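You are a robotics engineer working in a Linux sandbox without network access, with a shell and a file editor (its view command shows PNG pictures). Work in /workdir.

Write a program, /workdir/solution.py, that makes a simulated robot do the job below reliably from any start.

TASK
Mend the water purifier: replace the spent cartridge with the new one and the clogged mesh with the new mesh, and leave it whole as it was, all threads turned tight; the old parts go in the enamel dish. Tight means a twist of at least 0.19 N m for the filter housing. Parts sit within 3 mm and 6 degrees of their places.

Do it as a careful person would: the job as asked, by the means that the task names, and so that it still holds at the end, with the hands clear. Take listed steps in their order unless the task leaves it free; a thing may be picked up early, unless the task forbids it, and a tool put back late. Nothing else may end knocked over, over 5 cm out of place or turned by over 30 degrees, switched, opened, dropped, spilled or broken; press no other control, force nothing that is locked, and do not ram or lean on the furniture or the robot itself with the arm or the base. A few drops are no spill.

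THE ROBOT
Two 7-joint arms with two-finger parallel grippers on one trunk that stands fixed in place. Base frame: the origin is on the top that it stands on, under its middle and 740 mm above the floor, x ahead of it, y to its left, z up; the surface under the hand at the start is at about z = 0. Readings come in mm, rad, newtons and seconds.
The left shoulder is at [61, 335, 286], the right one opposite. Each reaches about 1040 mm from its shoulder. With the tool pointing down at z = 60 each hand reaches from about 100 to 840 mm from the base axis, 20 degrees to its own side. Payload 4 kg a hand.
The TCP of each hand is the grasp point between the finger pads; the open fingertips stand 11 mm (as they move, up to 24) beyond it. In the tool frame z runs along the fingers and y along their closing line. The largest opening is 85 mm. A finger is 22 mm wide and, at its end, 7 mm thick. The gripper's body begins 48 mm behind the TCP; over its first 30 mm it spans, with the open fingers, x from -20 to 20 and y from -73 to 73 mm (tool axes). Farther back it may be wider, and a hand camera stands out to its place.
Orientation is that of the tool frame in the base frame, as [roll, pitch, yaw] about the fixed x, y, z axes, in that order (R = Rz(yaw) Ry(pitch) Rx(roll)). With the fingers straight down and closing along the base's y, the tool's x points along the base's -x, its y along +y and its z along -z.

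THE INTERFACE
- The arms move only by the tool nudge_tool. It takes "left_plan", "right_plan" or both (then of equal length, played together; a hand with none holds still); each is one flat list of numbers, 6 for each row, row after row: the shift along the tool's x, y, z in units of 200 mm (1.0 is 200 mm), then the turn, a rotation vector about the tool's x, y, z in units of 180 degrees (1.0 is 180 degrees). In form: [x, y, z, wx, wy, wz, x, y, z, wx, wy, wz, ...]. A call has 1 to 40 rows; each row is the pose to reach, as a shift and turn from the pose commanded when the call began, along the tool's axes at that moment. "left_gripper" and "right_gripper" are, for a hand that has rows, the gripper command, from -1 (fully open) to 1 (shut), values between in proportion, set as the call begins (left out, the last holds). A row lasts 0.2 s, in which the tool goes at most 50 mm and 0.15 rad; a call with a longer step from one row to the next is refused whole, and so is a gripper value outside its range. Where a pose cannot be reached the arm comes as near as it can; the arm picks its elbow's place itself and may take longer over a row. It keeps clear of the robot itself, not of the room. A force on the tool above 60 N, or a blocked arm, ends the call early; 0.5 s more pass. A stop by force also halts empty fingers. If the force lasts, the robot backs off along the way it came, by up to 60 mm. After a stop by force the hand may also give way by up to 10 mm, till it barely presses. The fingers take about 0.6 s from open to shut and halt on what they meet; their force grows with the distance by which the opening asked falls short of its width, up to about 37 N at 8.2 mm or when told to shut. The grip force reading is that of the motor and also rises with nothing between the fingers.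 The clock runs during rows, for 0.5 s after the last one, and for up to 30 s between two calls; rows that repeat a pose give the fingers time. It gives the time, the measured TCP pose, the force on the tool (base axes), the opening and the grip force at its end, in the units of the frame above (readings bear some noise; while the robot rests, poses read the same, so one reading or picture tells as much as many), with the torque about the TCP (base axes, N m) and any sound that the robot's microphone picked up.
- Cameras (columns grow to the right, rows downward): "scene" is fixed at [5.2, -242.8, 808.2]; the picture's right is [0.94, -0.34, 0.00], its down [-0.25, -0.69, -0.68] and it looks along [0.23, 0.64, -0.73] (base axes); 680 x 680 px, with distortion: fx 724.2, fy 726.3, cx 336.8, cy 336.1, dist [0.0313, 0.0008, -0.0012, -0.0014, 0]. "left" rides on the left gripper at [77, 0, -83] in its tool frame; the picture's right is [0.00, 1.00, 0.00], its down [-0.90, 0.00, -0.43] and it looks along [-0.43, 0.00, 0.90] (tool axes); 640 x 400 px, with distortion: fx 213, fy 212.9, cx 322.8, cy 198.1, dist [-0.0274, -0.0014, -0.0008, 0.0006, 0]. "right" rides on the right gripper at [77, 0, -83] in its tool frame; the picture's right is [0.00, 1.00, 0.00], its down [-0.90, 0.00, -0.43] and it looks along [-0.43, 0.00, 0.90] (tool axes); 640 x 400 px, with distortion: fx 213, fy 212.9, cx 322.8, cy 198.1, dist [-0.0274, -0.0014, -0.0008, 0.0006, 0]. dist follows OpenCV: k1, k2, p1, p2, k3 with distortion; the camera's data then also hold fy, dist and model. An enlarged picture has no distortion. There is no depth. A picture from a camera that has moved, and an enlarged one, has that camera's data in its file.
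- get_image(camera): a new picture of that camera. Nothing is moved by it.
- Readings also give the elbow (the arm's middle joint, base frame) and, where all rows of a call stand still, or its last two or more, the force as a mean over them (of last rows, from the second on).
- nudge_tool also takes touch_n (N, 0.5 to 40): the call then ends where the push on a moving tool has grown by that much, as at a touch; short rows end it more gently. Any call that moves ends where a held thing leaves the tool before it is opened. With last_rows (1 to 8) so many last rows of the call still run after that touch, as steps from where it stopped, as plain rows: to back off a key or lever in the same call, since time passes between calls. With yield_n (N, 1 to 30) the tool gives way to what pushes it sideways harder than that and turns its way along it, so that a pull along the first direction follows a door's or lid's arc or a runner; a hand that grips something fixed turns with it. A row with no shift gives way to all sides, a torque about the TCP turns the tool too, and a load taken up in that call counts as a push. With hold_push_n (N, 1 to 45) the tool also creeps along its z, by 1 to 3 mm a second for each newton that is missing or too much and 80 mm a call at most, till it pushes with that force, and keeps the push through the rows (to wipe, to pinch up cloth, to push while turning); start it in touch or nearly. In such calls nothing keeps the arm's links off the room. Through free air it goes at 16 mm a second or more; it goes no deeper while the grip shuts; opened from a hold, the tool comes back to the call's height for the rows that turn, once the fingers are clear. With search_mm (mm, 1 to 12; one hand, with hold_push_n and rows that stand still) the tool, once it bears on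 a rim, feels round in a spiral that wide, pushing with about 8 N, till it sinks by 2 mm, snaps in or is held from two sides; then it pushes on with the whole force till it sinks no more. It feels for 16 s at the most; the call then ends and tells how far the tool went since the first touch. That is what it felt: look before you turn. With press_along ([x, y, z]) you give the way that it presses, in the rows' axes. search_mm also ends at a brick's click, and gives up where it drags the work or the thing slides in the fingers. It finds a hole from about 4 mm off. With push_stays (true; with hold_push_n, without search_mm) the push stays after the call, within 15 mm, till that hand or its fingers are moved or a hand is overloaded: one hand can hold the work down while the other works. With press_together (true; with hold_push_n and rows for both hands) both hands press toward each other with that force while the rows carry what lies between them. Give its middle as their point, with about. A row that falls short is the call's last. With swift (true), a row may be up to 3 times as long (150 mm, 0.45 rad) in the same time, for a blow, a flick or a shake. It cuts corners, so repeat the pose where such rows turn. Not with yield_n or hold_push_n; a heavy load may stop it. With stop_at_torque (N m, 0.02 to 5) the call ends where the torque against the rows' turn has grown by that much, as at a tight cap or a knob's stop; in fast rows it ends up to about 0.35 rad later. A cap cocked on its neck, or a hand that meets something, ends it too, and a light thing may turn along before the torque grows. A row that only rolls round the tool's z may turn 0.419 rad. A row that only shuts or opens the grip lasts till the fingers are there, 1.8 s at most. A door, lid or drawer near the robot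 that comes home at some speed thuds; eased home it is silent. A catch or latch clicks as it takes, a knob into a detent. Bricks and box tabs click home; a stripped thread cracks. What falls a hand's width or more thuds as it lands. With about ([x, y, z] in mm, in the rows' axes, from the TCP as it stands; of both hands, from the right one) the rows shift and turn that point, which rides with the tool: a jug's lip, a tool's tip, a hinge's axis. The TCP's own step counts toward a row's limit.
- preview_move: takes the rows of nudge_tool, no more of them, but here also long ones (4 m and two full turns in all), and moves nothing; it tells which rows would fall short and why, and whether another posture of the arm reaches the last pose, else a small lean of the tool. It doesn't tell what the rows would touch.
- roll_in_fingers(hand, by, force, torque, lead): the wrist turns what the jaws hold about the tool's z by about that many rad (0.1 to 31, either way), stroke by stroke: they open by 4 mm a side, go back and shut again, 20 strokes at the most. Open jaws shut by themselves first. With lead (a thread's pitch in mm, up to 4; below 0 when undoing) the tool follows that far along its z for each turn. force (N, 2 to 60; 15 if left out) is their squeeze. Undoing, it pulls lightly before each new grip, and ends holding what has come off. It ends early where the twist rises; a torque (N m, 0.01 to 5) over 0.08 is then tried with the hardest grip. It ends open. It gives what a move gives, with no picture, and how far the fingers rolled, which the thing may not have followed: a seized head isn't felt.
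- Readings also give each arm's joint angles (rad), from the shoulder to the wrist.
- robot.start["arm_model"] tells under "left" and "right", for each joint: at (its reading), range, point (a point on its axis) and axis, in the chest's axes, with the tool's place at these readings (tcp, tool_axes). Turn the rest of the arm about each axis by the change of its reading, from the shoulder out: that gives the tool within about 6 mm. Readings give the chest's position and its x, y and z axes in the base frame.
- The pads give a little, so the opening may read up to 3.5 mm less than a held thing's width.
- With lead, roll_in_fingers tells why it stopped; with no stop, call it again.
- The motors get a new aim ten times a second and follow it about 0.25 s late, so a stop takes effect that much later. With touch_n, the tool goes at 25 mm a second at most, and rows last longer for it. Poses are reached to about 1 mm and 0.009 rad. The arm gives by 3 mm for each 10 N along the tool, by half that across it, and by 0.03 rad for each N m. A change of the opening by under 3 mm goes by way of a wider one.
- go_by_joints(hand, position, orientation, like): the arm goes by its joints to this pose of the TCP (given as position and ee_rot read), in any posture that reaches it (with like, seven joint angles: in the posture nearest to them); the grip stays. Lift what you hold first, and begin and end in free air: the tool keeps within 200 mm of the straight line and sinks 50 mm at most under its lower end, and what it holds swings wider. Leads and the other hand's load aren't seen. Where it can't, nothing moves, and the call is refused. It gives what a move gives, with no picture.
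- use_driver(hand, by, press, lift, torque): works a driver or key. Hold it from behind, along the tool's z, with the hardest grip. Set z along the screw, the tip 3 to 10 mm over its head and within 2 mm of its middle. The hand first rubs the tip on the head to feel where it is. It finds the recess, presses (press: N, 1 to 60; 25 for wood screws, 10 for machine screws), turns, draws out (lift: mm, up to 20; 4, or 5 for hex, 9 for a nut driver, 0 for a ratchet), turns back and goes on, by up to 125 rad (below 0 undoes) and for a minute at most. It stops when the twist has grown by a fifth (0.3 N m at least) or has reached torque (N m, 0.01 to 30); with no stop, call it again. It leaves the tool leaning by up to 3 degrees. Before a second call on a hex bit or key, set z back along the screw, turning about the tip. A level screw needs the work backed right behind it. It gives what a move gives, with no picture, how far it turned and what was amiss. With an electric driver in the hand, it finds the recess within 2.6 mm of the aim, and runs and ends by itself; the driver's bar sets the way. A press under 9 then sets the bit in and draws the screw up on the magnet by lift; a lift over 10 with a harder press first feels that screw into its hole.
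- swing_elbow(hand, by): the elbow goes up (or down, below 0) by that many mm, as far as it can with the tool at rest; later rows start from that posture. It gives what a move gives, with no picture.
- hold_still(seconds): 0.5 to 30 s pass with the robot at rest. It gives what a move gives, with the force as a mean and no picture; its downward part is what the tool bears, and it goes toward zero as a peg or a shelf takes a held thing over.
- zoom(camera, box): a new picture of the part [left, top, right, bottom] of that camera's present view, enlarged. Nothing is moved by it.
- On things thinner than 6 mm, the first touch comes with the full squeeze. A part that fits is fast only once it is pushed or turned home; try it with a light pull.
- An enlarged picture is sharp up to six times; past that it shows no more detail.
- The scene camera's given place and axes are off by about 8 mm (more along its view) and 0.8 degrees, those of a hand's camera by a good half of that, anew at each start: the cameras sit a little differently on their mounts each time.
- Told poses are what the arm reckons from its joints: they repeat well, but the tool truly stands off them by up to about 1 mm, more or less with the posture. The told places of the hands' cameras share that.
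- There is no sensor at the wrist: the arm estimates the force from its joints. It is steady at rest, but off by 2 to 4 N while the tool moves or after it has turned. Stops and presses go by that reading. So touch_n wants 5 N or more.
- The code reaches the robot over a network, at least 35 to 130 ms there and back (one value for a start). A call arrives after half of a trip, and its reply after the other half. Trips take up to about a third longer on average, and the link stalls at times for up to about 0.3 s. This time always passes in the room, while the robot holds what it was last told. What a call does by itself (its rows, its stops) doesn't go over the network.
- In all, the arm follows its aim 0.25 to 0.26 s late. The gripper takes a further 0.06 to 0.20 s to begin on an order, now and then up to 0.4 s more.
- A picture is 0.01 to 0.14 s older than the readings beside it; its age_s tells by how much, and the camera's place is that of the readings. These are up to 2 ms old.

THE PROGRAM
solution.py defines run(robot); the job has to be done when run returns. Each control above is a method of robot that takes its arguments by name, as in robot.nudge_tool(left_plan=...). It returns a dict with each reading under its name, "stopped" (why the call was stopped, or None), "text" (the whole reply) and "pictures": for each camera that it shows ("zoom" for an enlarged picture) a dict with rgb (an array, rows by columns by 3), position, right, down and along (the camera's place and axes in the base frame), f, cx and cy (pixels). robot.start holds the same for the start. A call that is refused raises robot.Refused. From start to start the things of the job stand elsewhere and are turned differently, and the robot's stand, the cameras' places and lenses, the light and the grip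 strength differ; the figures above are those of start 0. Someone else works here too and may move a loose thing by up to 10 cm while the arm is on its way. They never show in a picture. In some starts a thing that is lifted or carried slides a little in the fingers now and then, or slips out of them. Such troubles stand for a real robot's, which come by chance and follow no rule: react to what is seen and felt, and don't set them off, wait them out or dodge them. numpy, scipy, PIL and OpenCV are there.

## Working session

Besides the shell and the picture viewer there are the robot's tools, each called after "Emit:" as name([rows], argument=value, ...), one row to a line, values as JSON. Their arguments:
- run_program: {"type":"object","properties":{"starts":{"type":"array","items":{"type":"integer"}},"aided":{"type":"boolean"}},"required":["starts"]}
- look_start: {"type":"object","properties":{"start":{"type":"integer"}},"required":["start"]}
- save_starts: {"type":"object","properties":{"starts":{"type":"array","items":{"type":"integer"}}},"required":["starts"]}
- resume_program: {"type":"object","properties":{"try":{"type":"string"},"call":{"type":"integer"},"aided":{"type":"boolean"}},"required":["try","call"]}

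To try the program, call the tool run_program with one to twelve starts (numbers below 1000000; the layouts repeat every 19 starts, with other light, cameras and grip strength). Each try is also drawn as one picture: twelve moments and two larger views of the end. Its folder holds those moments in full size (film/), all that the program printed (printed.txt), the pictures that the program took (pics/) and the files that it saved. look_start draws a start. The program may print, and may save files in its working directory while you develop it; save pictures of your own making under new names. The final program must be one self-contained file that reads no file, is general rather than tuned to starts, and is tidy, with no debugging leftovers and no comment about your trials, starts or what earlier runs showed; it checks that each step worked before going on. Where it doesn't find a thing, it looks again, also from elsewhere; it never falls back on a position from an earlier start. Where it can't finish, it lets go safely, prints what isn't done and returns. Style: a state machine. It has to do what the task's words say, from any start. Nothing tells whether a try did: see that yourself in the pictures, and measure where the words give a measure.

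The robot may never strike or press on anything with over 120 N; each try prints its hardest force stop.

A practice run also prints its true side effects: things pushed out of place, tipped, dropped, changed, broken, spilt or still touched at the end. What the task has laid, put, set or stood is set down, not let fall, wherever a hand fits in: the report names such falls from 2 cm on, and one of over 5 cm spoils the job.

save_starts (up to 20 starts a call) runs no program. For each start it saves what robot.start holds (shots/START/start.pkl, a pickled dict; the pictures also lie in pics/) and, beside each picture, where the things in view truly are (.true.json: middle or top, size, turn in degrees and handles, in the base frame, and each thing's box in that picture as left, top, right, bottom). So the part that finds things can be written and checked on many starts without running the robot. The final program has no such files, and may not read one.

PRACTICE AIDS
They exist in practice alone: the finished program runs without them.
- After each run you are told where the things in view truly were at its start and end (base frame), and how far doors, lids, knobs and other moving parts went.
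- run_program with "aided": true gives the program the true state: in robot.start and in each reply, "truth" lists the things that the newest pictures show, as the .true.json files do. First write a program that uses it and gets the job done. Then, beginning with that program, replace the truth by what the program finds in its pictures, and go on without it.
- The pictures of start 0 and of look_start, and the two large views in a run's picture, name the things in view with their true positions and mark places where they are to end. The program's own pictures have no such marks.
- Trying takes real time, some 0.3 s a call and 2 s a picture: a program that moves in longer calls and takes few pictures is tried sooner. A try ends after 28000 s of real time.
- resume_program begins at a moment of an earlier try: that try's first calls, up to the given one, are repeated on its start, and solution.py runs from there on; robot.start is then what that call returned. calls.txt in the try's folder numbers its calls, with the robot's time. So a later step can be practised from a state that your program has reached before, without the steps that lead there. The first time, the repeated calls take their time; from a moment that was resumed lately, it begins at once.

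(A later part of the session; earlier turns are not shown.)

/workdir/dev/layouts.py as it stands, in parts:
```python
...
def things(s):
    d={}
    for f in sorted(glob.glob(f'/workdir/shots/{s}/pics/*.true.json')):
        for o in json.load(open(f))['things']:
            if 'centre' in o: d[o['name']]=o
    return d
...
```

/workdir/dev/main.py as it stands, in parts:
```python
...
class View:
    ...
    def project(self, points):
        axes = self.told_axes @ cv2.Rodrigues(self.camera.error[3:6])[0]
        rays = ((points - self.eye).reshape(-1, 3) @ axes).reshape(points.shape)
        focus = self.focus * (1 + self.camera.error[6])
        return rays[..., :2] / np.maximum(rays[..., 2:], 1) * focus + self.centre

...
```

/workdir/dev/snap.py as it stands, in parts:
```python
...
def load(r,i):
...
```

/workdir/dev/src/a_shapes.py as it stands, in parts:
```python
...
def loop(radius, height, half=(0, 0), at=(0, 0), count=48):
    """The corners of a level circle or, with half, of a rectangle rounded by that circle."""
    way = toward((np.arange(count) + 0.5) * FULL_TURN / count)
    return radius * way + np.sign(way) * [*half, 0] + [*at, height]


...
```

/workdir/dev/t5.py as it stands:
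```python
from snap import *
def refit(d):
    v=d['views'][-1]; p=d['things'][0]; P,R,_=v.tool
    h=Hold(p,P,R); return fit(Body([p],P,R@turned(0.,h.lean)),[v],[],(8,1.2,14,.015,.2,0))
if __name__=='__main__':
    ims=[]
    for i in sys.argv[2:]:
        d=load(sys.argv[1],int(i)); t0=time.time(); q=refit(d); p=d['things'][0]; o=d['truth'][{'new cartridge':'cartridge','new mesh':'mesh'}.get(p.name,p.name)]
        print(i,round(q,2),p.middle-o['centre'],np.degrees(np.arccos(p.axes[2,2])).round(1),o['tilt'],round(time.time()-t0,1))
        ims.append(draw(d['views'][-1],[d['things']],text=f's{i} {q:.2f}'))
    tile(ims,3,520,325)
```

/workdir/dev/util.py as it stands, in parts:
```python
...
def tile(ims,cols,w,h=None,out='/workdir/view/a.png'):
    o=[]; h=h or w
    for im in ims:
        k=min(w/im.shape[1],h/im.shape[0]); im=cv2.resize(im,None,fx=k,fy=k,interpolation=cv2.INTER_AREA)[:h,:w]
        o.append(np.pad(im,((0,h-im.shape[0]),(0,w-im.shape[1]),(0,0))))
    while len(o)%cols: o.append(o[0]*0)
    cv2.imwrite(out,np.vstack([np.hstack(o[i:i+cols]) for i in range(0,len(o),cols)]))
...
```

```bash
cd /workdir/dev; cat src/e_job.py
```

```text
# ---------------------------------------------------------------- the job

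PITCH = 3
THREAD = 3 * FULL_TURN
WRIST_GIVE = 0.03
TIGHT = 0.45
MOST_SETBACKS = 25

# Viewpoints as (bearing from the shoulder toward the other arm, distance, turn of the wrist).
OVERVIEWS = ((0.76, 305, 0), (0.5, 210, -1.6), (1.12, 520, -2.1), (1.05, 520, -0.5), (1.15, 445, 1.9), (0.85, 260, 1.9))
FAR_VIEWS = ((0.0, 300, 2), (-0.5, 260, 2), (0.6, 520, 2), (1.25, 590, 2), (1.25, 590, -2), (1.9, 200, -2))
# Views for the calibration as (turn of the wrist, height, offset toward the camera's side, lean).
CLOSE_VIEWS = ((2.2, 215, 0, 0), (1.5, 290, -60, 0), (0.75, 200, -55, 0), (0.3, 190, 10, 0), (0, 200, 0, 0.45),
               (-0.2, 215, -10, -0.35), (-0.8, 215, 0, 0), (-1.5, 290, 30, 0), (-2.2, 200, -45, 0))


class State(Enum):
    PREPARE = auto()
    SURVEY = auto()
    CALIBRATE = auto()
    CHOOSE = auto()
    UNSCREW = auto()
    FETCH = auto()
    CARRY = auto()
    SET_DOWN = auto()
    TIGHTEN = auto()
    INSPECT = auto()
    RECOVER = auto()
    GIVE_UP = auto()
    END = auto()


class Job:
    """The state machine: the method named after a state does its work and gives the next state."""

    def __init__(self, robot):
        self.robot = robot
        self.arm, self.idle = Arm(robot, "right"), Arm(robot, "left")
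        self.waiting = np.r_[self.idle.shoulder + [260, 10 * self.idle.side, 405], 0, -0.7]
        self.table = Table(make_stand([self.arm.shoulder, self.idle.shoulder], self.waiting[:3]))
        self.planner = Planner(self.arm, self.table)
        self.prepared = self.calibrated = self.tight = self.inspected = False
        self.engaged = THREAD
        self.part = self.hold = self.spot = self.heading = None
        self.parking = False

    def run(self):
        state, setbacks = State.PREPARE, 0
        while state is not State.END:
            try:
                state = getattr(self, state.name.lower())()
            except (Setback, self.robot.Refused) as trouble:
                print(f"{state.name}: {trouble}")
                setbacks += 1
                if state is State.GIVE_UP:
                    break
                state = State.RECOVER if setbacks < MOST_SETBACKS else State.GIVE_UP
        undone = self.undone()
        print("Not done: " + "; ".join(undone) if undone else "The purifier is mended.")

    def undone(self):
        table = self.table
        left = [f"the {part.name} is not in the dish" for part in table.worn if not table.in_dish(part)]
        left += [f"the {part.name} is not fitted" for part in table.wanted if part not in table.mounted]
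        if not self.tight:
            left.append("the housing has not been turned tight")
        return left if left or self.inspected else ["the result has not been checked"]

    # -- states

    def prepare(self):
        for arm in (self.idle, self.arm):
            arm.sync()
            with suppress(Setback):
                arm.go(raised(arm.pose, 410), step=40)
        if not (self.idle.take_posture(self.waiting) and self.arm.take_posture(self.viewpoint(*OVERVIEWS[0], 400))):
            raise Setback("the arms cannot take their working postures")
        self.prepared = True
        return State.CHOOSE

    def choose(self):
        table = self.table
        if not self.prepared:
            return State.PREPARE
        if table.missing - table.given_up:
            return State.SURVEY
        if not self.calibrated:
            return State.CALIBRATE
        if self.hold:
            return State.CARRY
        astray = [part for part in table.loose if apart(part.middle, table.foot.place) < 75]
        astray += [part for part in table.worn if part in table.loose and not table.in_dish(part)]
        sound = table.mounted == table.wanted[:len(table.mounted)]
        due = table.wanted[len(table.mounted):][:1] if sound else []
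        if astray:
            self.part = astray[0]
        elif not sound:
            self.part = table.mounted[-1]
        elif due:
            self.part = due[0]
        else:
            return State.INSPECT if self.tight else State.TIGHTEN
        self.parking = self.part not in table.worn + due
        return State.UNSCREW if self.part is table.housing and self.part in table.mounted else State.FETCH

    def survey(self):
        """Looks for what is missing: round its last place, over the table, then farther afield."""
        table, views = self.table, []
        rounds = [(OVERVIEWS, 2000), (FAR_VIEWS, 2000)]
        lost = [thing for thing in table.missing - table.given_up if thing not in table.unknown]
        if lost:
            way = lost[0].middle - self.arm.shoulder
            near = [(-self.arm.side * bearing(way), np.hypot(*way[:2]) + step, turn)
                    for step, turn in ((-40, -1.3), (40, 0), (-40, 1.3))]
            rounds.insert(0, (near, 260))
        for viewpoints, reach in rounds:
            for angle, distance, turn in viewpoints:
                poses = [self.viewpoint(angle, np.clip(distance, 200, farthest), turn, height)
                         for farthest in (620, 520, 420, 300) for height in ((260, 350) if reach < 2000 else (350, 290))]
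                if any(self.try_to_reach(pose) for pose in poses):
                    views.append(self.look())
            if not views:
                continue
            if not table.overviews:
                self.arm.camera.balance(views)
                table.overviews = list(views)
            for group in table.groups():
                if group[0] in table.missing - table.given_up:
                    table.find(group, views, reach, fallen=group[0] not in table.unknown or viewpoints is FAR_VIEWS)
            if not table.missing - table.given_up:
                return State.CHOOSE
        table.given_up |= table.missing & {table.leaflet, table.tray}
        for thing in table.missing - table.given_up:
            print(f"The {thing.name} is nowhere to be seen.")
            return State.GIVE_UP
        return State.CHOOSE

    def calibrate(self):
        table, views = self.table, []
        for turn, height, offset, lean in CLOSE_VIEWS:
            heading = bearing(table.foot.place - self.arm.shoulder) - self.arm.side * turn
            if self.try_to_reach(np.r_[table.foot.place + offset * toward(heading) + height * UP, heading, lean]):
                views.append(self.look(table.purifier[1:], 25))
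        if len(views) < 5 or calibrate(self.arm.camera, table.purifier, views, table.screens()) < 0.5:
            self.arm.camera.error = np.zeros(7)
            table.missing.add(table.foot)
            raise Setback("the views of the purifier do not agree")
        for group in table.groups()[1:]:
            if group[0] not in table.missing:
                fit(Body(group, group[0].middle), table.overviews, table.screens(), (7, 7, 0, 0, 0, 0.04))
        self.calibrated = True
        return State.CHOOSE

    def unscrew(self):
        arm, table = self.arm, self.table
        heading, sweep = self.reach_housing(1)
        goal = min(-0.4, self.engaged - 1.5)
        while self.engaged > goal + 0.01:
            self.grip_housing(heading, 5 if self.engaged > THREAD - 1 else 2)
            self.turn_housing(min(sweep, self.engaged - goal))
        arm.relax()
        pose = arm.pose
        arm.go(shifted(pose, 14 * UP), step=4)
        foot = Body([table.foot])
        fit(foot, [self.look()], table.screens(), (5, 5, 14, 0, 0, 0.3))
        risen = table.foot.place[2] - foot.pivot[2]
        foot.put(np.zeros(6))
        if risen > 7:
            arm.feel(shifted(pose, -3 * UP), 2, pose[2] + 2)
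            raise Setback("the thread still holds")
        self.engaged = 0
        return self.take(Hold(table.housing, pose[:3], tool_axes(pose)))

    def fetch(self):
        arm, table, part = self.arm, self.table, self.part
        arm.jaws(part.width + PLAY)
        lean, heading, way = self.planner.pick(part, self.parking)
        arm.travel(way)
        expected = part.world(part.grip * UP)
        if self.glance():
            return State.CHOOSE
        view = self.look([table.neck, part] if part in table.mounted else [part])
        if part in table.mounted:
            table.measure_purifier(view)
        table.measure(part, view)
        if apart(part.world(part.grip * UP), expected) > 15:
            return State.CHOOSE
        poses = self.planner.grips(part, lean)
        pose = poses[abs(wrap(poses[:, 3] - heading)).argmin()]
        self.straddle(part, pose)
        arm.line_up(pose)
        self.close_on(part)
        hold = Hold(part, arm.place, arm.axes)
        hold.offset[1] = 0
        return self.take(hold)

    def carry(self):
        table = self.table
        self.measure_hold()
        self.spot, self.heading, way = self.planner.deliver(self.hold, self.parking)
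        self.arm.travel(way)
        self.check_hold()
        if self.glance():
            return State.CHOOSE
        if self.part in table.wanted and not self.parking:
            table.measure_purifier(self.look(table.purifier[1:]))
            self.spot = table.foot.world(self.part.seat * UP)
        return State.SET_DOWN

    def set_down(self):
        arm, table, part = self.arm, self.table, self.part
        fitting = part in table.wanted and not self.parking
        entry = max([46] + [other.top for other in table.mounted]) + 7 if fitting else self.spot[2] + 14
        tries = np.vstack([np.zeros((2, 3)), loop(1.5, 0, count=5)]) if fitting else np.zeros((2, 3))
        arm.go(self.pose_for(self.spot * [1, 1, 0] + CARRY_HEIGHT * UP))
        arm.go(self.pose_for(self.spot * [1, 1, 0] + entry * UP))
        self.measure_hold()
        for offset in tries:
            spot = self.spot + offset
            arm.line_up(self.pose_for(spot * [1, 1, 0] + (entry - 3) * UP), self.hold.offset)
            pose = self.pose_for(spot)
            arm.feel(shifted(pose, -8 * UP), 2.5, pose[2] + 2)
            self.measure_hold()
            if part.place[2] < spot[2] + 2.5:
                break
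            entry = part.place[2] + 7
            arm.go(shifted(arm.pose, 6 * UP))
        else:
            table.missing.add(table.foot if fitting or self.parking else table.dish)
            raise Setback(f"the {part.name} does not go down")
        arm.jaws(part.width + PLAY)
        self.hold = table.held = None
        part.axes = np.eye(3)
        arm.go(self.planner.over(arm.pose, part))
        table.measure(part, self.look([part]))
        if fitting:
            if apart(part.place, self.spot) > 4 or part.place[2] > self.spot[2] + 3 or part.axes[2, 2] < 0.997:
                raise Setback(f"the {part.name} is not in its seat")
            table.mount(part, part.seat)
        return State.CHOOSE

    def tighten(self):
        """Runs the housing down its thread, then turns it step by step until the twist is felt."""
        arm, table = self.arm, self.table
        heading, sweep = self.reach_housing(-1)
        while self.engaged < THREAD - 1.01:
            self.grip_housing(heading, 2)
            if not self.turn_housing(-min(sweep, THREAD - 1 - self.engaged), stop_at_torque=0.6):
                break
        while not self.tight:
            if self.engaged > THREAD + FULL_TURN:
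                self.engaged = 0
                table.unmount(table.housing)
                raise Setback("the thread does not take")
            self.grip_housing(heading, 4)
            slack = arm.read("wrist_torque")[2]
            for _ in range(int(sweep / 0.1)):
                self.turn_housing(-0.1, step=0.04)
                lag = Rotation.from_matrix(arm.axes @ arm.aim_axes.T).as_rotvec()[2]
                if 0.7 * lag / WRIST_GIVE + 0.3 * (arm.read("wrist_torque")[2] - slack) > TIGHT:
                    self.tight = True
                    break
        arm.relax()
        arm.jaws(WIDEST)
        arm.go(self.planner.over(arm.pose, table.housing))
        return State.CHOOSE

    def inspect(self):
        """Checks the housing and the dish once more, and takes the hand away."""
        table, housing = self.table, self.table.housing
        if self.glance():
            return State.CHOOSE
        table.measure(housing, self.look([housing]))
        if housing.place[2] > table.foot.place[2] + SHUT_HEIGHT + 3:
            print("The housing is tight but has not come down.")
            return State.GIVE_UP
        way = table.dish.place - self.arm.shoulder
        any(self.try_to_reach(self.viewpoint(-self.arm.side * bearing(way), distance, -1.5, 260))
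            for distance in np.arange(np.hypot(*way[:2]), 200, -50))
        if self.glance():
            return State.CHOOSE
        self.try_to_reach(self.viewpoint(*OVERVIEWS[0], 350))
        self.inspected = True
        return State.END

    def recover(self):
        """Gets the hand clear, with the part if it is still in the fingers."""
        arm, table = self.arm, self.table
        arm.wait(1)
        if self.hold and not self.holds(self.part):
            table.missing.add(self.part)
            self.hold.follow(arm.place, arm.axes)
            self.part.place = table.floor(self.part.place)
            self.hold = table.held = None
        if self.hold:
            self.lift()
        else:
            arm.jaws(min(max(arm.opening, 45) + 12, WIDEST))
            arm.go(raised(arm.pose, CARRY_HEIGHT + 50))
        return State.CHOOSE

    def give_up(self):
        """Sets down what the hand holds, lets go and withdraws."""
        arm = self.arm
        self.recover()
        if self.hold:
            try:
                self.spot, self.heading, way = self.planner.deliver(self.hold, parking=True)
                arm.travel(way)
                arm.go(self.pose_for(self.spot + CARRY_HEIGHT * UP))
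            except Setback as trouble:
                print(f"The {self.part.name} is set down where it is: {trouble}")
            arm.feel(arm.pose * [1, 1, 0, 1, 1], 4, 0)
            arm.jaws(self.part.width + PLAY)
            self.hold = self.table.held = None
            arm.go(raised(arm.pose, arm.pose[2] + CARRY_HEIGHT))
        return State.END

    # -- steps that the states share

    def viewpoint(self, angle, distance, turn, height):
        angle, turn = -self.arm.side * angle, -self.arm.side * turn
        return np.r_[(self.arm.shoulder + distance * toward(angle))[:2], height, angle + turn, 0]

    def try_to_reach(self, pose):
        balls = np.vstack([hand_balls(WIDEST), *([self.hold.balls()] if self.hold else [])])
        if self.arm.ease(pose) < 0 or self.planner.clearance(pose[None], balls)[0] < 15:
            return False
        way = self.planner.route(pose, self.hold)
        if way is not None:
            self.arm.travel(way)
        return way is not None

    def look(self, *framing):
        if self.hold:
            self.hold.follow(self.arm.place, self.arm.axes)
        return self.arm.look(*framing)

    def glance(self):
        """Takes a wide look round; tells whether something has moved or gone."""
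        table = self.table
        before = [(group[0], group[0].world(group[0].high), group[0].place) for group in table.groups()]
        table.refresh(self.look())
        return bool(table.missing - table.given_up) or any(
            max(apart(thing.world(thing.high), corner) / 2, apart(thing.place, place)) > 8 for thing, corner, place in before)

    def straddle(self, part, pose):
        """Lowers the open fingers to both sides of the part."""
        self.arm.go(self.planner.over(pose, part))
        self.arm.go(raised(pose, part.top + 30))
        if not self.arm.feel(shifted(pose, 2 * UP), 4.5, pose[2] + 4):
            raise Setback(f"the fingers met something on their way to the {part.name}")

    def holds(self, part):
        return abs(self.arm.opening - part.width + 1) < 4

    def close_on(self, part):
        self.arm.jaws(0)
        if not self.holds(part):
            raise Setback(f"the fingers missed the {part.name}")

    def take(self, hold):
        self.hold, self.table.held = hold, hold.part
        self.table.unmount(hold.part)
        self.lift()
        return State.CARRY

    def lift(self):
        arm = self.arm
        arm.sync()
        lowest = (arm.place + self.hold.balls()[:, :3] @ arm.axes.T)[:, 2].min()
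        arm.go(shifted(arm.pose, max(CARRY_HEIGHT - lowest, 0) * UP), step=12)

    def check_hold(self):
        if not self.holds(self.part):
            raise Setback(f"the {self.part.name} has slipped out")

    def measure_hold(self):
        """Looks how the part sits in the fingers now."""
        self.check_hold()
        arm, part = self.arm, self.part
        view = self.look([part])
        body = Body([part], arm.place, arm.axes @ turned(0.0, self.hold.lean))
        if fit(body, [view], self.table.screens(), (8, 1.2, 14, 0.015, 0.2, 0)) > ENOUGH_EDGES:
            self.hold = Hold(part, arm.place, arm.axes)
        self.hold.follow(arm.place, arm.axes)

    def pose_for(self, spot):
        return self.hold.poses(spot[None], [self.heading])[0]

    def housing_grip(self, heading):
        """The pose that grips the housing at the height to which its thread has brought it."""
        housing = self.table.housing
        self.table.mount(housing, housing.seat - PITCH * np.clip(self.engaged, 0, THREAD) / FULL_TURN)
        return np.r_[housing.world(housing.grip * UP), heading, 0]

    def reach_housing(self, direction):
        """Sets the open fingers round the housing; gives the first heading and the angle of a stroke."""
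        table = self.table
        self.arm.jaws(table.housing.width + PLAY)
        heading, sweep, way = self.planner.strokes(direction)
        self.arm.travel(way)
        if self.glance():
            raise Setback("things have been moved")
        table.measure_purifier(self.look(table.purifier[1:]))
        self.straddle(table.housing, self.housing_grip(heading))
        self.heading = heading
        return heading, sweep

    def grip_housing(self, heading, press):
        """Takes a fresh grip at the start of a stroke, and bears down so that the foot stays put."""
        arm = self.arm
        if self.heading != heading:
            arm.jaws(self.table.housing.width + PLAY)
            arm.roll(heading - self.heading, 3, rest=0)
            self.heading = heading
        arm.line_up(self.housing_grip(heading))
        self.close_on(self.table.housing)
        arm.play(shifted(arm.pose, -press * UP)[None], rest=0)

    def turn_housing(self, angle, **options):
        arm, height = self.arm, self.housing_grip(0)[2]
        before, self.engaged = self.engaged, self.engaged - angle
        through = arm.roll(angle, self.housing_grip(0)[2] - height, **options)
        if not through:
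            angle = angle / 2 + wrap(arm.pose[3] - self.heading - angle / 2)
            self.engaged = before - angle
        self.heading += angle
        if not through and "stop_at_torque" not in options:
            raise Setback(arm.reading["stopped"])
        return through


def run(robot):
    Job(robot).run()
```

```bash
cd /workdir/dev; cat snap.py bench.py t4.py util.py; head -30 layouts.py; ls; df -h /workdir | tail -1; free -m; du -sh /workdir/runs
```

```text
"""load fit snapshots of a run"""
from util import *
import os
def run_dir(r): return r if r.startswith('/') else f'/workdir/runs/{r}'
def load(r,i):
    d=pickle.load(open(f'{run_dir(r)}/snap/s{i:03d}.pkl','rb'))
    for v in d['views']: v.rgb=cv2.imread(f'{run_dir(r)}/snap/{v.file}')[:,:,::-1].copy(); v.fingers=v.tool[0]+hand_hulls(v.tool[2])@v.tool[1].T
    t=Table(make_stand([np.array([60,330,286.]),np.array([60,-330,286.])],np.array([320,340,690.])))
    by={x.name:x for x in [t.stand,t.wall,t.leaflet,t.foot,t.neck,t.dish,t.tray,*t.wanted,*t.worn]}
    for k in ('screens','things'):
        for n,p,a in d[k]: by[n].place,by[n].axes=p,a
        d[k]=[by[n] for n,_,_ in d[k]]
    d['table']=t; return d
def show(r,i,crop=False):
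    d=load(r,i)
    if d['kind']=='fit': q=fit(Body(d['things'],d['pivot'],d['frame']),d['views'],d['screens'],d['span'])
    else: q=0
    return draw(d['views'][-1],[d['things']],d['screens'],crop=crop,text=f's{i} {q:.2f}')
if __name__=='__main__':
    r=sys.argv[1]; ims=[]
    for a in sys.argv[2:]:
        if a[0]=='v': im=cv2.imread(f'{run_dir(r)}/snap/v{int(a[1:]):03d}.png'); cv2.putText(im,a,(5,20),0,.6,(0,255,255),2); ims.append(im)
        else: ims.append(show(r,int(a)))
    n=len(ims); c=1 if n==1 else 2 if n<=4 else 3; w={1:1100,2:700,3:520}[c]
    tile(ims,c,w,int(w*.625))
"""rerun logged fits with the present code and compare with the truth: bench.py glob by [perturb]"""
from t5 import *
import re,collections
N={'new cartridge':'cartridge','new mesh':'mesh'}
rng=np.random.default_rng(0); out=collections.defaultdict(list); by=sys.argv[2]; amp=float(sys.argv[3]) if len(sys.argv)>3 else 0; t0=time.time()
for r in sorted(glob.glob('/workdir/runs/'+sys.argv[1])):
    for l in open(r+'/log.txt'):
        m=re.match(r'\s*\d+ s(\d+) (\w+) ',l)
        if not m or m[2]!=by or '(old)' in l or 'err' not in l: continue
        d=load(r,int(m[1])); p=d['things'][0]; v=d['views'][-1]
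        if by=='measure_hold':
            if amp: P,R,_=v.tool; Body([p],P,R@turned(0.,Hold(p,P,R).lean)).put(rng.uniform(-1,1,6)*[6,1,12,.01,.15,0]*amp)
            q=refit(d)
        else:
            b=Body(d['things'],d['pivot'],d['frame']); b.put(rng.uniform(-1,1,6)*d['span']*amp); q=fit(Body(d['things'],d['pivot'],d['frame']),d['views'],d['screens'],d['span'])
        o=d['truth'][{**N,'purifier':'purifier foot','leaflet':'water purifier leaflet'}.get(p.name,p.name)]
        e=(p.world([20,1.5,56]) if p.name=='purifier' else p.middle)-o['centre']; et=np.degrees(np.arccos(min(p.axes[2,2],1)))-o['tilt']
        out[d['things'][-1].name].append([q,*e,et])
        if q<.4 or np.linalg.norm(e)>(3.2 if by!='refresh' else 7) or abs(et)>2.5: print(r[14:],m[1],d['things'][-1].name,round(q,2),e,round(et,1))
for k,a in out.items(): a=np.array(a); print(f'{k:16}',len(a),'q',np.percentile(a[:,0],[0,50]),'mean',a[:,1:].mean(0),'sd',a[:,1:].std(0))
print(time.time()-t0)
# offline planner check on the true layouts
from util import *
from layouts import things
import sys
for s in range(19):
    class R:
        start=pickle.load(open(f'/workdir/shots/{s}/start.pkl','rb')); Refused=KeyError
        def preview_move(**k): return {}
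    j=Job(R); T=things(s); t=j.table; a=j.arm; P=j.planner
    def at(pose): a.reading=dict(a.reading,right_position=pose[:3],right_ee_rot=Rotation.from_matrix(tool_axes(pose)).as_euler('xyz')); a.sync()
    at(j.viewpoint(*OVERVIEWS[0],350))
    T.setdefault('blue tray',dict(centre={1:[295,-305],9:[130,-110]}.get(s),yaw=-90 if s==1 else -135,foot_top_z=[0])); T.setdefault('enamel dish',dict(centre=[250,320],yaw=-90,foot_top_z=[0]))
    for th,n in ((t.foot,'filter housing'),(t.leaflet,'water purifier leaflet'),(t.dish,'enamel dish'),(t.tray,'blue tray'),(t.cartridge,'cartridge'),(t.mesh,'mesh')):
        th.place=np.array([*T[n]['centre'][:2],0 if th is t.foot else T[n]['foot_top_z'][0]],float); th.axes=np.eye(3) if isinstance(th,Part) else turned(np.radians(T[n]['yaw']))
    for p in t.mounted: t.mount(p,p.seat)
    t.unknown=set(); t.missing=set(); t.bare=lambda p:np.ones(len(p),bool)
    t0=time.time(); out=[]
    try:
        h,sw,way=P.strokes(1); at(way[-1]); out.append(f'sweep {sw:.1f}')
        for part,park in ((t.housing,1),(t.retainer,1),(t.worn[1],0),(t.worn[0],0),*[(p,0) for p in t.wanted]):
            lean,h,way=P.pick(part,park)
            if part is t.housing and park: lean=0
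            g=P.grips(part,lean,np.array([h])); hold=Hold(part,g[0,:3],tool_axes(g[0])); c=P.clearance(g,hand_balls(part.width+PLAY),[part]+t.mounted)[0]; t.unmount(part); t.held=part
            at(shifted(g[0],(CARRY_HEIGHT-part.place[2])*UP)); spot,h2,way=P.deliver(hold,park); at(way[-1]); part.place=spot; t.held=None
            if not park and part in t.wanted: t.mount(part,part.seat)
            out.append(f"{part.name.split()[-1][:4]} l{lean} c{c:.0f} e{a.ease(g[0]):.1f}"+(f" ({spot[0]:.0f},{spot[1]:.0f})" if park else ''))
    except Setback as e: out.append('!!'+str(e))
    print(s,f'{time.time()-t0:.0f}s',' | '.join(out),flush=True)
import sys; sys.path.insert(0,'/workdir/dev')
import main as M, numpy as np, cv2, pickle, glob, time
from main import *
np.set_printoptions(precision=2,suppress=True,linewidth=170)
def tile(ims,cols,w,h=None,out='/workdir/view/a.png'):
    o=[]; h=h or w
    for im in ims:
        k=min(w/im.shape[1],h/im.shape[0]); im=cv2.resize(im,None,fx=k,fy=k,interpolation=cv2.INTER_AREA)[:h,:w]
        o.append(np.pad(im,((0,h-im.shape[0]),(0,w-im.shape[1]),(0,0))))
    while len(o)%cols: o.append(o[0]*0)
    cv2.imwrite(out,np.vstack([np.hstack(o[i:i+cols]) for i in range(0,len(o),cols)]))
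def draw(view,groups,screens=(),crop=False,text='',k=2):
    im=view.rgb[:,:,::-1].copy(); im[~view.clear,2]=np.maximum(im[~view.clear,2],70)
    im=cv2.resize(im,None,fx=k,fy=k,interpolation=cv2.INTER_CUBIC); allp=[]
    for g in groups:
        o=Outline(view,g,[s for s in screens if s not in g]); px=o.spots.copy(); o.snap(1); allp+=list(px)
        for q,a,b in zip(px,o.misses(o.points),o.weights):
            cv2.circle(im,tuple(np.round((q+.5)*k-.5).astype(int)),1,(0,255,0) if b>.3 and abs(a)<1.3 else (0,0,255),-1)
    if crop and allp:
        px=np.array(allp); lo=np.maximum(px.min(0)*k-30,0).astype(int); hi=(px.max(0)*k+30).astype(int); im=im[lo[1]:hi[1],lo[0]:hi[0]].copy()
    cv2.putText(im,text,(5,28),0,.9,(0,255,255),2)
    return im
def old_view(f,cam,hand='right'):
    d=pickle.load(open(f,'rb')); r=d['read']; R=Rotation.from_euler('xyz',r[hand+'_ee_rot']).as_matrix(); b=hand_balls(r[hand+'_grip_width']); b=b[b[:,2]>-80]
    v=View(d['pic'],cam,np.c_[b[:,:3]@R.T+r[hand+'_position'],b[:,3]]); v.truth={o['name']:o for o in d['truth'] if 'centre' in o}; v.tool=(np.array(r[hand+'_position']),R); return v
import json,glob,pickle,numpy as np,cv2
def things(s):
    d={}
    for f in sorted(glob.glob(f'/workdir/shots/{s}/pics/*.true.json')):
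        for o in json.load(open(f))['things']:
            if 'centre' in o: d[o['name']]=o
    return d
if __name__=='__main__':
    ims=[]
    for s in range(19):
        d=things(s); st=pickle.load(open(f'/workdir/shots/{s}/start.pkl','rb'))
        im=np.full((330,400,3),255,np.uint8); k=.33
        P=lambda p:(int(200-p[1]*k),int(270-p[0]*k))
        for y in (-330,330): cv2.circle(im,P((60,y)),int(46*k),(120,120,120),-1)
        cv2.circle(im,P((0,0)),3,(0,0,0),-1)
        for n,o in d.items():
            c=np.array(o['centre'][:2]); a=np.radians(o['yaw']); sx,sy=o['size'][:2]
            R=np.array([[np.cos(a),-np.sin(a)],[np.sin(a),np.cos(a)]])
            col={'cartridge':(200,0,0),'mesh':(0,160,0),'filter housing':(0,0,220),'blue tray':(220,180,100),'enamel dish':(0,170,220)}.get(n,(80,80,80))
            if n in('cartridge','mesh','filter housing'): cv2.circle(im,P(c),int(sx/2*k),col,-1)
            else: cv2.polylines(im,[np.array([P(c+R@[i*sx/2,j*sy/2]) for i,j in((1,1),(1,-1),(-1,-1),(-1,1))])],True,col,1)
        c=st['pictures']['scene']; cv2.arrowedLine(im,P(c['position']),P(np.array(c['position'])+120*np.array(c['along'])),(200,0,200),1)
        for h in('left','right'): cv2.drawMarker(im,P(st[h+'_position']),(0,0,0),cv2.MARKER_CROSS,8)
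        cv2.putText(im,str(s),(4,18),0,.6,(0,0,0),2); cv2.rectangle(im,(0,0),(399,329),(0,0,0),1)
        ims.append(im); print(s,sorted(d),np.round(c['position']),st['left_position'],st['right_position'])
    ims.append(ims[0]*0)
    cv2.imwrite('/workdir/view/layouts.png',np.vstack([np.hstack(ims[i:i+5]) for i in range(0,20,5)]))
__pycache__
bench.py
build.sh
cal.pkl
dims.py
ed.py
fitdims.py
last.sh
layouts.py
main.py
mont.py
ortho.py
rect.py
rings.py
snap.py
src
sum.sh
t1.py
t2.py
t3.py
t4.py
t5.py
util.py
vis0.py
wrap.py
xlib.py
ylib.py
/dev/vda        252G  3.8G   78G   5% /
               total        used        free      shared  buff/cache   available
Mem:            3984         345        3044          13         826        3639
Swap:              0           0           0
2.3G	/workdir/runs
```

```bash
cd /workdir/dev; python snap.py 017_start9 v1 v2 v3 v4 v5 v6; grep -hE 'SEARCH|CAL' ../runs/017_start{2,4,9,13,10}/log.txt | cut -c1-200
```

```text
   43 s1 SEARCH 6 views q[0.40,0.67] 45s purifier [211.8,66.6,-1.6] yaw-64.3 err[4.7,-6.4,-1.6] tilt0 yaw-70
   43 s2 SEARCH 6 views q[0.82,0.89] 7s leaflet [524.7,80.4,-1.9] yaw-92.5 err[-2.3,-1.6,-2.4] tilt0 yaw-93
   43 s3 SEARCH 6 views q[0.56,0.78] 5s enamel dish [276.5,288.3,-0.5] yaw74.8 err[7.5,-1.7,-1.0] tilt0 yaw-105(old)
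   43 s4 SEARCH 6 views q[0.51,0.91] 4s blue tray [296.5,-154.6,-1.6] yaw86.2 err[1.5,0.4,-2.1] tilt0 yaw-90
   43 s5 SEARCH 6 views q[0.52,0.70] 3s new cartridge [266.5,-172.3,1.9] ax[0.000,0.000,1.000] err[0.5,0.7,-2.6] tilt0
   43 s6 SEARCH 6 views q[0.53,0.37] 2s new mesh [279.3,-281.3,-2.8] ax[0.000,0.000,1.000] err[1.3,4.7,-2.8] tilt0
   43 == CALIBRATE  (after call 24, real 106s)
   84 s7 CAL 9 q0.83 [-1.9,1.3,-11.1,-3.2,0.8,3.8,-0.7] filter housing [210.0,74.0,29.9] ax[0.000,0.000,1.000] err[0.0,-0.9,-0.1] tilt0
   41 s1 SEARCH 6 views q[0.00,0.63] 40s purifier [204.0,55.0,0.0] yaw-90.0 err[0.5,-3.0,0.0] tilt0 yaw-87
   41 s2 SEARCH 6 views q[0.74,0.85] 5s leaflet [538.3,41.9,-2.1] yaw-82.4 err[-0.7,0.9,-2.6] tilt0 yaw-83
   41 s3 SEARCH 6 views q[0.63,0.80] 7s enamel dish [276.2,253.8,-2.5] yaw104.0 err[4.2,-1.2,-3.0] tilt0 yaw-76(old)
   41 s4 SEARCH 6 views q[0.49,0.88] 3s blue tray [262.6,-179.3,-1.5] yaw109.9 err[2.6,-0.3,-2.0] tilt0 yaw-70
   41 s5 SEARCH 6 views q[0.54,0.72] 2s new cartridge [367.0,82.1,-2.3] ax[0.000,0.000,1.000] err[-1.0,-0.9,-2.8] tilt0
   41 s6 SEARCH 6 views q[0.47,0.26] 5s new mesh [285.9,-189.4,1.3] ax[0.000,0.000,1.000] err[-0.1,0.6,-2.7] tilt0
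   83 s7 SEARCH 11 views q[0.00,0.63] 8s purifier [204.0,55.0,0.0] yaw-90.0 err[0.5,-3.0,0.0] tilt0 yaw-87
   40 s1 SEARCH 6 views q[0.16,0.15] 40s purifier [711.9,-280.4,0.4] yaw-147.6 err[507.4,-398.2,0.4] tilt0 yaw-150
   40 s2 SEARCH 6 views q[0.27,0.20] 6s leaflet [-37.7,611.3,-0.0] yaw180.0 err[-468.7,706.3,-0.5] tilt0 yaw-137
   40 s3 SEARCH 6 views q[0.25,0.14] 9s enamel dish [457.8,-52.9,-0.8] yaw40.5 err[42.8,-267.9,-1.3] tilt0 yaw-154(old)
   40 s4 SEARCH 6 views q[0.60,0.15] 6s blue tray [90.8,-132.8,-0.9] yaw59.7 err[6.8,-1.8,-1.4] tilt0 yaw-121
   40 s5 SEARCH 6 views q[0.38,0.10] 6s new cartridge [266.4,-31.3,0.3] ax[0.000,0.000,1.000] err[5.4,0.7,-0.2] tilt0
   40 s6 SEARCH 6 views q[0.40,0.22] 2s new mesh [116.5,-171.1,1.3] ax[0.000,0.000,1.000] err[4.5,-2.1,-2.7] tilt0
  100 s7 SEARCH 6 views q[0.28,0.11] 5s purifier [688.8,-578.2,-0.0] yaw116.7 err[488.6,-666.5,-0.0] tilt0 yaw-150
  100 s8 SEARCH 6 views q[0.29,0.22] 1s leaflet [-76.4,619.5,0.0] yaw-178.8 err[-507.4,714.5,-0.5] tilt0 yaw-137
  100 s9 SEARCH 6 views q[0.27,0.14] 2s enamel dish [452.2,-58.1,-1.0] yaw41.6 err[37.2,-273.1,-1.5] tilt0 yaw-154(old)
  100 s10 SEARCH 6 views q[0.59,0.15] 2s blue tray [89.6,-131.7,-1.0] yaw59.7 err[5.6,-0.7,-1.5] tilt0 yaw-121
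  100 s11 SEARCH 6 views q[0.40,0.09] 3s new cartridge [266.6,-31.3,0.1] ax[0.000,0.000,1.000] err[5.6,0.7,-0.4] tilt0
  148 s12 SEARCH 6 views q[0.51,0.16] 5s purifier [-132.9,-611.1,-0.0] yaw-44.7 err[-305.9,-728.4,-0.0] tilt0 yaw-150
  148 s13 SEARCH 6 views q[0.35,0.21] 1s leaflet [-23.5,611.5,-0.0] yaw-177.8 err[-454.5,706.5,-0.5] tilt0 yaw-137
  148 s14 SEARCH 6 views q[0.25,0.14] 2s enamel dish [457.9,-52.8,-1.0] yaw40.6 err[42.9,-267.8,-1.5] tilt0 yaw-154(old)
  148 s15 SEARCH 6 views q[0.63,0.15] 2s blue tray [90.6,-132.8,-0.9] yaw59.7 err[6.6,-1.8,-1.4] tilt0 yaw-121
  148 s16 SEARCH 6 views q[0.40,0.08] 2s new cartridge [267.1,-30.8,0.1] ax[0.000,0.000,1.000] err[6.1,1.2,-0.4] tilt0
  189 s17 SEARCH 4 views q[0.00,0.38] 1s enamel dish [213.0,595.0,0.0] yaw90.0 err[-202.0,380.0,-0.5] tilt0 yaw-154(old)
  189 s18 SEARCH 4 views q[0.00,0.38] 1s blue tray [222.0,559.0,0.0] yaw165.0 err[138.0,690.0,-0.5] tilt0 yaw-121
  189 s19 SEARCH 4 views q[0.00,0.20] 1s new cartridge [160.0,612.0,0.0] ax[0.000,0.000,1.000] err[-101.0,644.0,-0.5] tilt0
  222 s20 SEARCH 4 views q[0.00,0.38] 1s enamel dish [240.0,577.0,0.0] yaw75.0 err[-175.0,362.0,-0.5] tilt0 yaw-154(old)
  222 s21 SEARCH 4 views q[0.00,0.39] 1s blue tray [231.0,532.0,0.0] yaw165.0 err[147.0,663.0,-0.5] tilt0 yaw-121
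  222 s22 SEARCH 4 views q[0.48,0.09] 1s new cartridge [317.5,444.1,-0.1] ax[0.000,0.000,1.000] err[56.5,476.1,-0.6] tilt0
  254 s23 SEARCH 4 views q[0.00,0.39] 1s enamel dish [222.0,586.0,0.0] yaw15.0 err[-193.0,371.0,-0.5] tilt0 yaw-154(old)
  254 s24 SEARCH 4 views q[0.00,0.39] 1s blue tray [213.0,595.0,0.0] yaw90.0 err[129.0,726.0,-0.5] tilt0 yaw-121
  254 s25 SEARCH 4 views q[0.00,0.20] 1s new cartridge [232.0,520.0,0.0] ax[0.000,0.000,1.000] err[-29.0,552.0,-0.5] tilt0
  286 s26 SEARCH 4 views q[0.00,0.39] 1s enamel dish [222.0,568.0,0.0] yaw0.0 err[-193.0,353.0,-0.5] tilt0 yaw-154(old)
  286 s27 SEARCH 4 views q[0.00,0.39] 1s blue tray [222.0,550.0,0.0] yaw165.0 err[138.0,681.0,-0.5] tilt0 yaw-121
  286 s28 SEARCH 4 views q[0.00,0.20] 1s new cartridge [192.0,612.0,0.0] ax[0.000,0.000,1.000] err[-69.0,644.0,-0.5] tilt0
  298 s29 SEARCH 7 views q[0.00,0.39] 1s enamel dish [222.0,568.0,0.0] yaw0.0 err[-193.0,353.0,-0.5] tilt0 yaw-154(old)
  298 s30 SEARCH 7 views q[0.00,0.39] 1s blue tray [222.0,550.0,0.0] yaw165.0 err[138.0,681.0,-0.5] tilt0 yaw-121(old)
  298 s31 SEARCH 7 views q[0.00,0.20] 36s new cartridge [236.0,604.0,0.0] ax[0.000,0.000,1.000] err[-25.0,636.0,-0.5] tilt0
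   42 s1 SEARCH 6 views q[0.41,0.60] 25s purifier [271.1,176.3,-1.3] yaw-117.9 err[-2.0,3.4,-1.3] tilt0 yaw-127
   42 s2 SEARCH 6 views q[0.38,0.80] 7s leaflet [480.9,-65.8,-1.9] yaw-139.9 err[1.9,0.2,-2.4] tilt0 yaw-141
   42 s3 SEARCH 6 views q[0.54,0.76] 12s enamel dish [483.2,267.5,0.1] yaw34.8 err[1.2,-4.5,-0.4] tilt0 yaw-145(old)
   42 s4 SEARCH 6 views q[0.51,0.73] 13s blue tray [189.0,-49.9,0.2] yaw41.5 err[9.0,0.1,-0.3] tilt0 yaw-139
   41 s1 SEARCH 6 views q[0.51,0.71] 19s purifier [200.6,136.3,-0.7] yaw-89.8 err[1.2,-1.7,-0.7] tilt0 yaw-89
   41 s2 SEARCH 6 views q[0.68,0.91] 4s leaflet [504.0,79.8,-1.1] yaw-94.8 err[1.0,-1.2,-1.6] tilt0 yaw-95
   41 s3 SEARCH 6 views q[0.68,0.74] 7s enamel dish [281.6,332.2,-2.1] yaw86.2 err[0.6,-3.8,-2.6] tilt0 yaw-93(old)
   41 s4 SEARCH 6 views q[0.59,0.89] 8s blue tray [239.4,-98.9,-2.1] yaw92.0 err[4.4,1.1,-2.6] tilt0 yaw-87
   41 s5 SEARCH 6 views q[0.52,0.65] 5s new cartridge [154.5,-276.8,-2.5] ax[0.000,0.000,1.000] err[1.5,0.2,-3.0] tilt0
   41 s6 SEARCH 6 views q[0.48,0.20] 5s new mesh [227.7,-93.1,2.7] ax[0.000,0.000,1.000] err[0.7,-1.1,-1.3] tilt0
   41 == CALIBRATE  (after call 24, real 93s)
   80 s7 CAL 9 q0.84 [-1.3,1.2,-2.5,-1.1,-6.1,3.1,-0.6] filter housing [201.6,136.8,30.0] ax[-0.001,-0.000,1.000] err[0.5,-1.2,0.0] tilt0
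  432 s98 SEARCH 3 views q[0.35,0.57] 2s filter housing [485.1,114.4,-0.2] ax[0.000,0.000,1.000] err[150.1,-46.6,-0.2] tilt0
```

View /workdir/view/a.png

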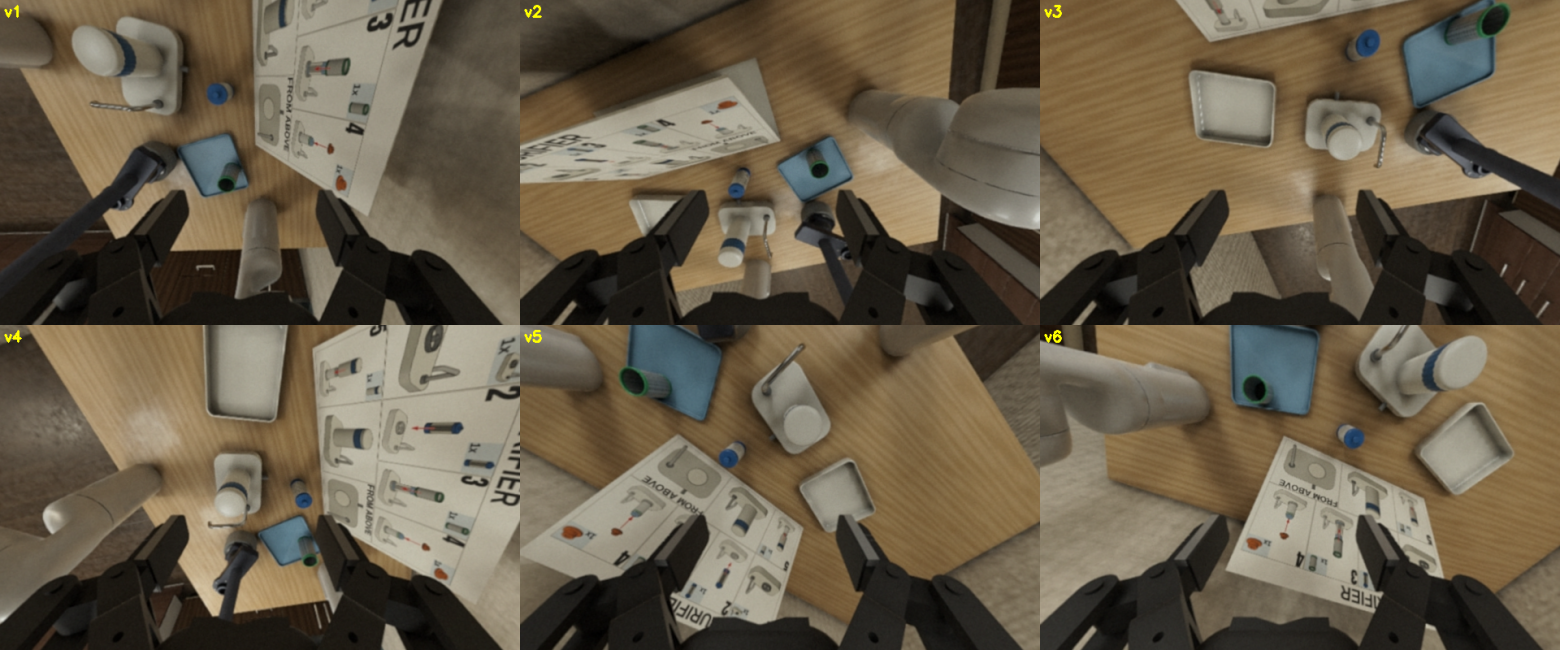

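```bash
cd /workdir/dev; cat > /tmp/m.py <<'E'
from snap import *
from layouts import things
for r in sorted(glob.glob('/workdir/runs/01[67]_*')):
    s=int(r.split('start')[1]); T=things(s); out={}
    for f in sorted(glob.glob(r+'/snap/s*.pkl'))[:60:3]:
        d=pickle.load(open(f,'rb'))
        for n in('cartridge','mesh','enamel dish','blue tray','purifier foot','water purifier leaflet'):
            if n in T and n in d['truth']:
                e=np.linalg.norm(np.array(T[n]['centre'])-d['truth'][n]['centre'])
                if e>6 and n not in out: out[n]=(f[-8:-4],round(e))
    st=pickle.load(open(f'/workdir/shots/{s}/start.pkl','rb'))
    print(s,out,np.round(st['pictures']['scene']['position']))
ims=[]
for r in ('017_start9','017_start2'):
    d=load(r,1)
    for i in (0,2,3):
        v=d['views'][i]; im=v.rgb[:,:,::-1].copy()
        for z in (0,50,100,150,200,250,300):
            cv2.polylines(im,[v.project(loop(50 if z==0 else 10,z)).astype(np.int32)],True,(0,255,255),1)
        ims.append(im)
tile(ims,3,600,375)
print(cv2.imread('/workdir/runs/017_start2/snap/v008.png').shape)
E
PYTHONPATH=. python /tmp/m.py
```

```text
Traceback (most recent call last):
  File "/tmp/m.py", line 1, in <module>
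    from snap import *
  File "/workdir/dev/snap.py", line 2, in <module>
    from util import *
  File "/workdir/dev/util.py", line 2, in <module>
    import main as M, numpy as np, cv2, pickle, glob, time
  File "/workdir/dev/main.py", line 15, in <module>
    import cv2
ModuleNotFoundError: No module named 'cv2'
```

View /workdir/view/a.png

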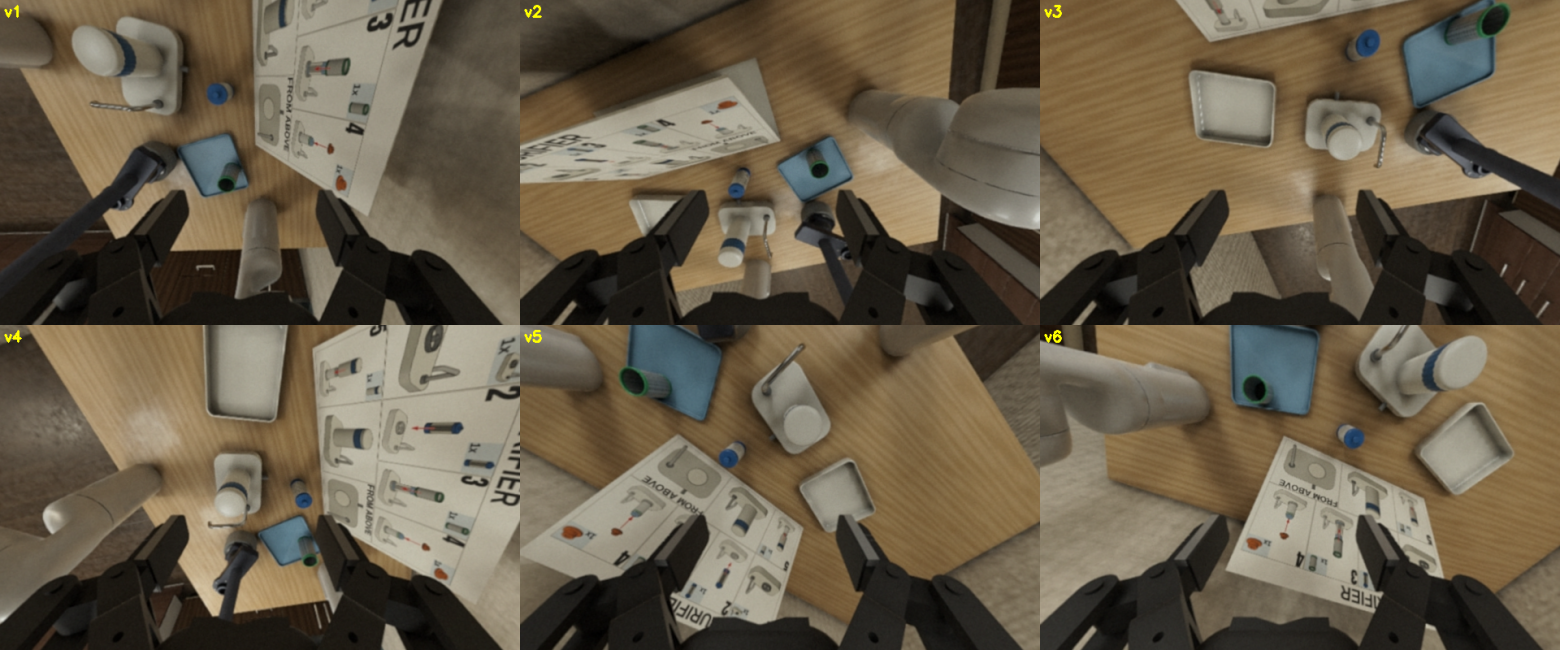

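```bash
cd /workdir/dev; python - < /tmp/m.py
```

```text
0 {} [   5. -243.  808.]
1 {} [ 144. -921.  733.]
3 {} [-503.  171. 1164.]
8 {} [-359. -423.  670.]
10 {} [-114.  157. 1104.]
11 {} [-249. -100.  723.]
12 {} [-522.  117.  662.]
13 {} [-397.  130.  789.]
14 {} [ -59. -192.  992.]
18 {} [-500.  107. 1162.]
2 {} [-120. -494.  799.]
4 {} [-114. -350.  824.]
5 {} [-413. -342.  630.]
6 {} [-164. -339.  846.]
7 {} [-128. -208.  837.]
9 {} [-344.   98.  850.]
(397, 640, 3)
```

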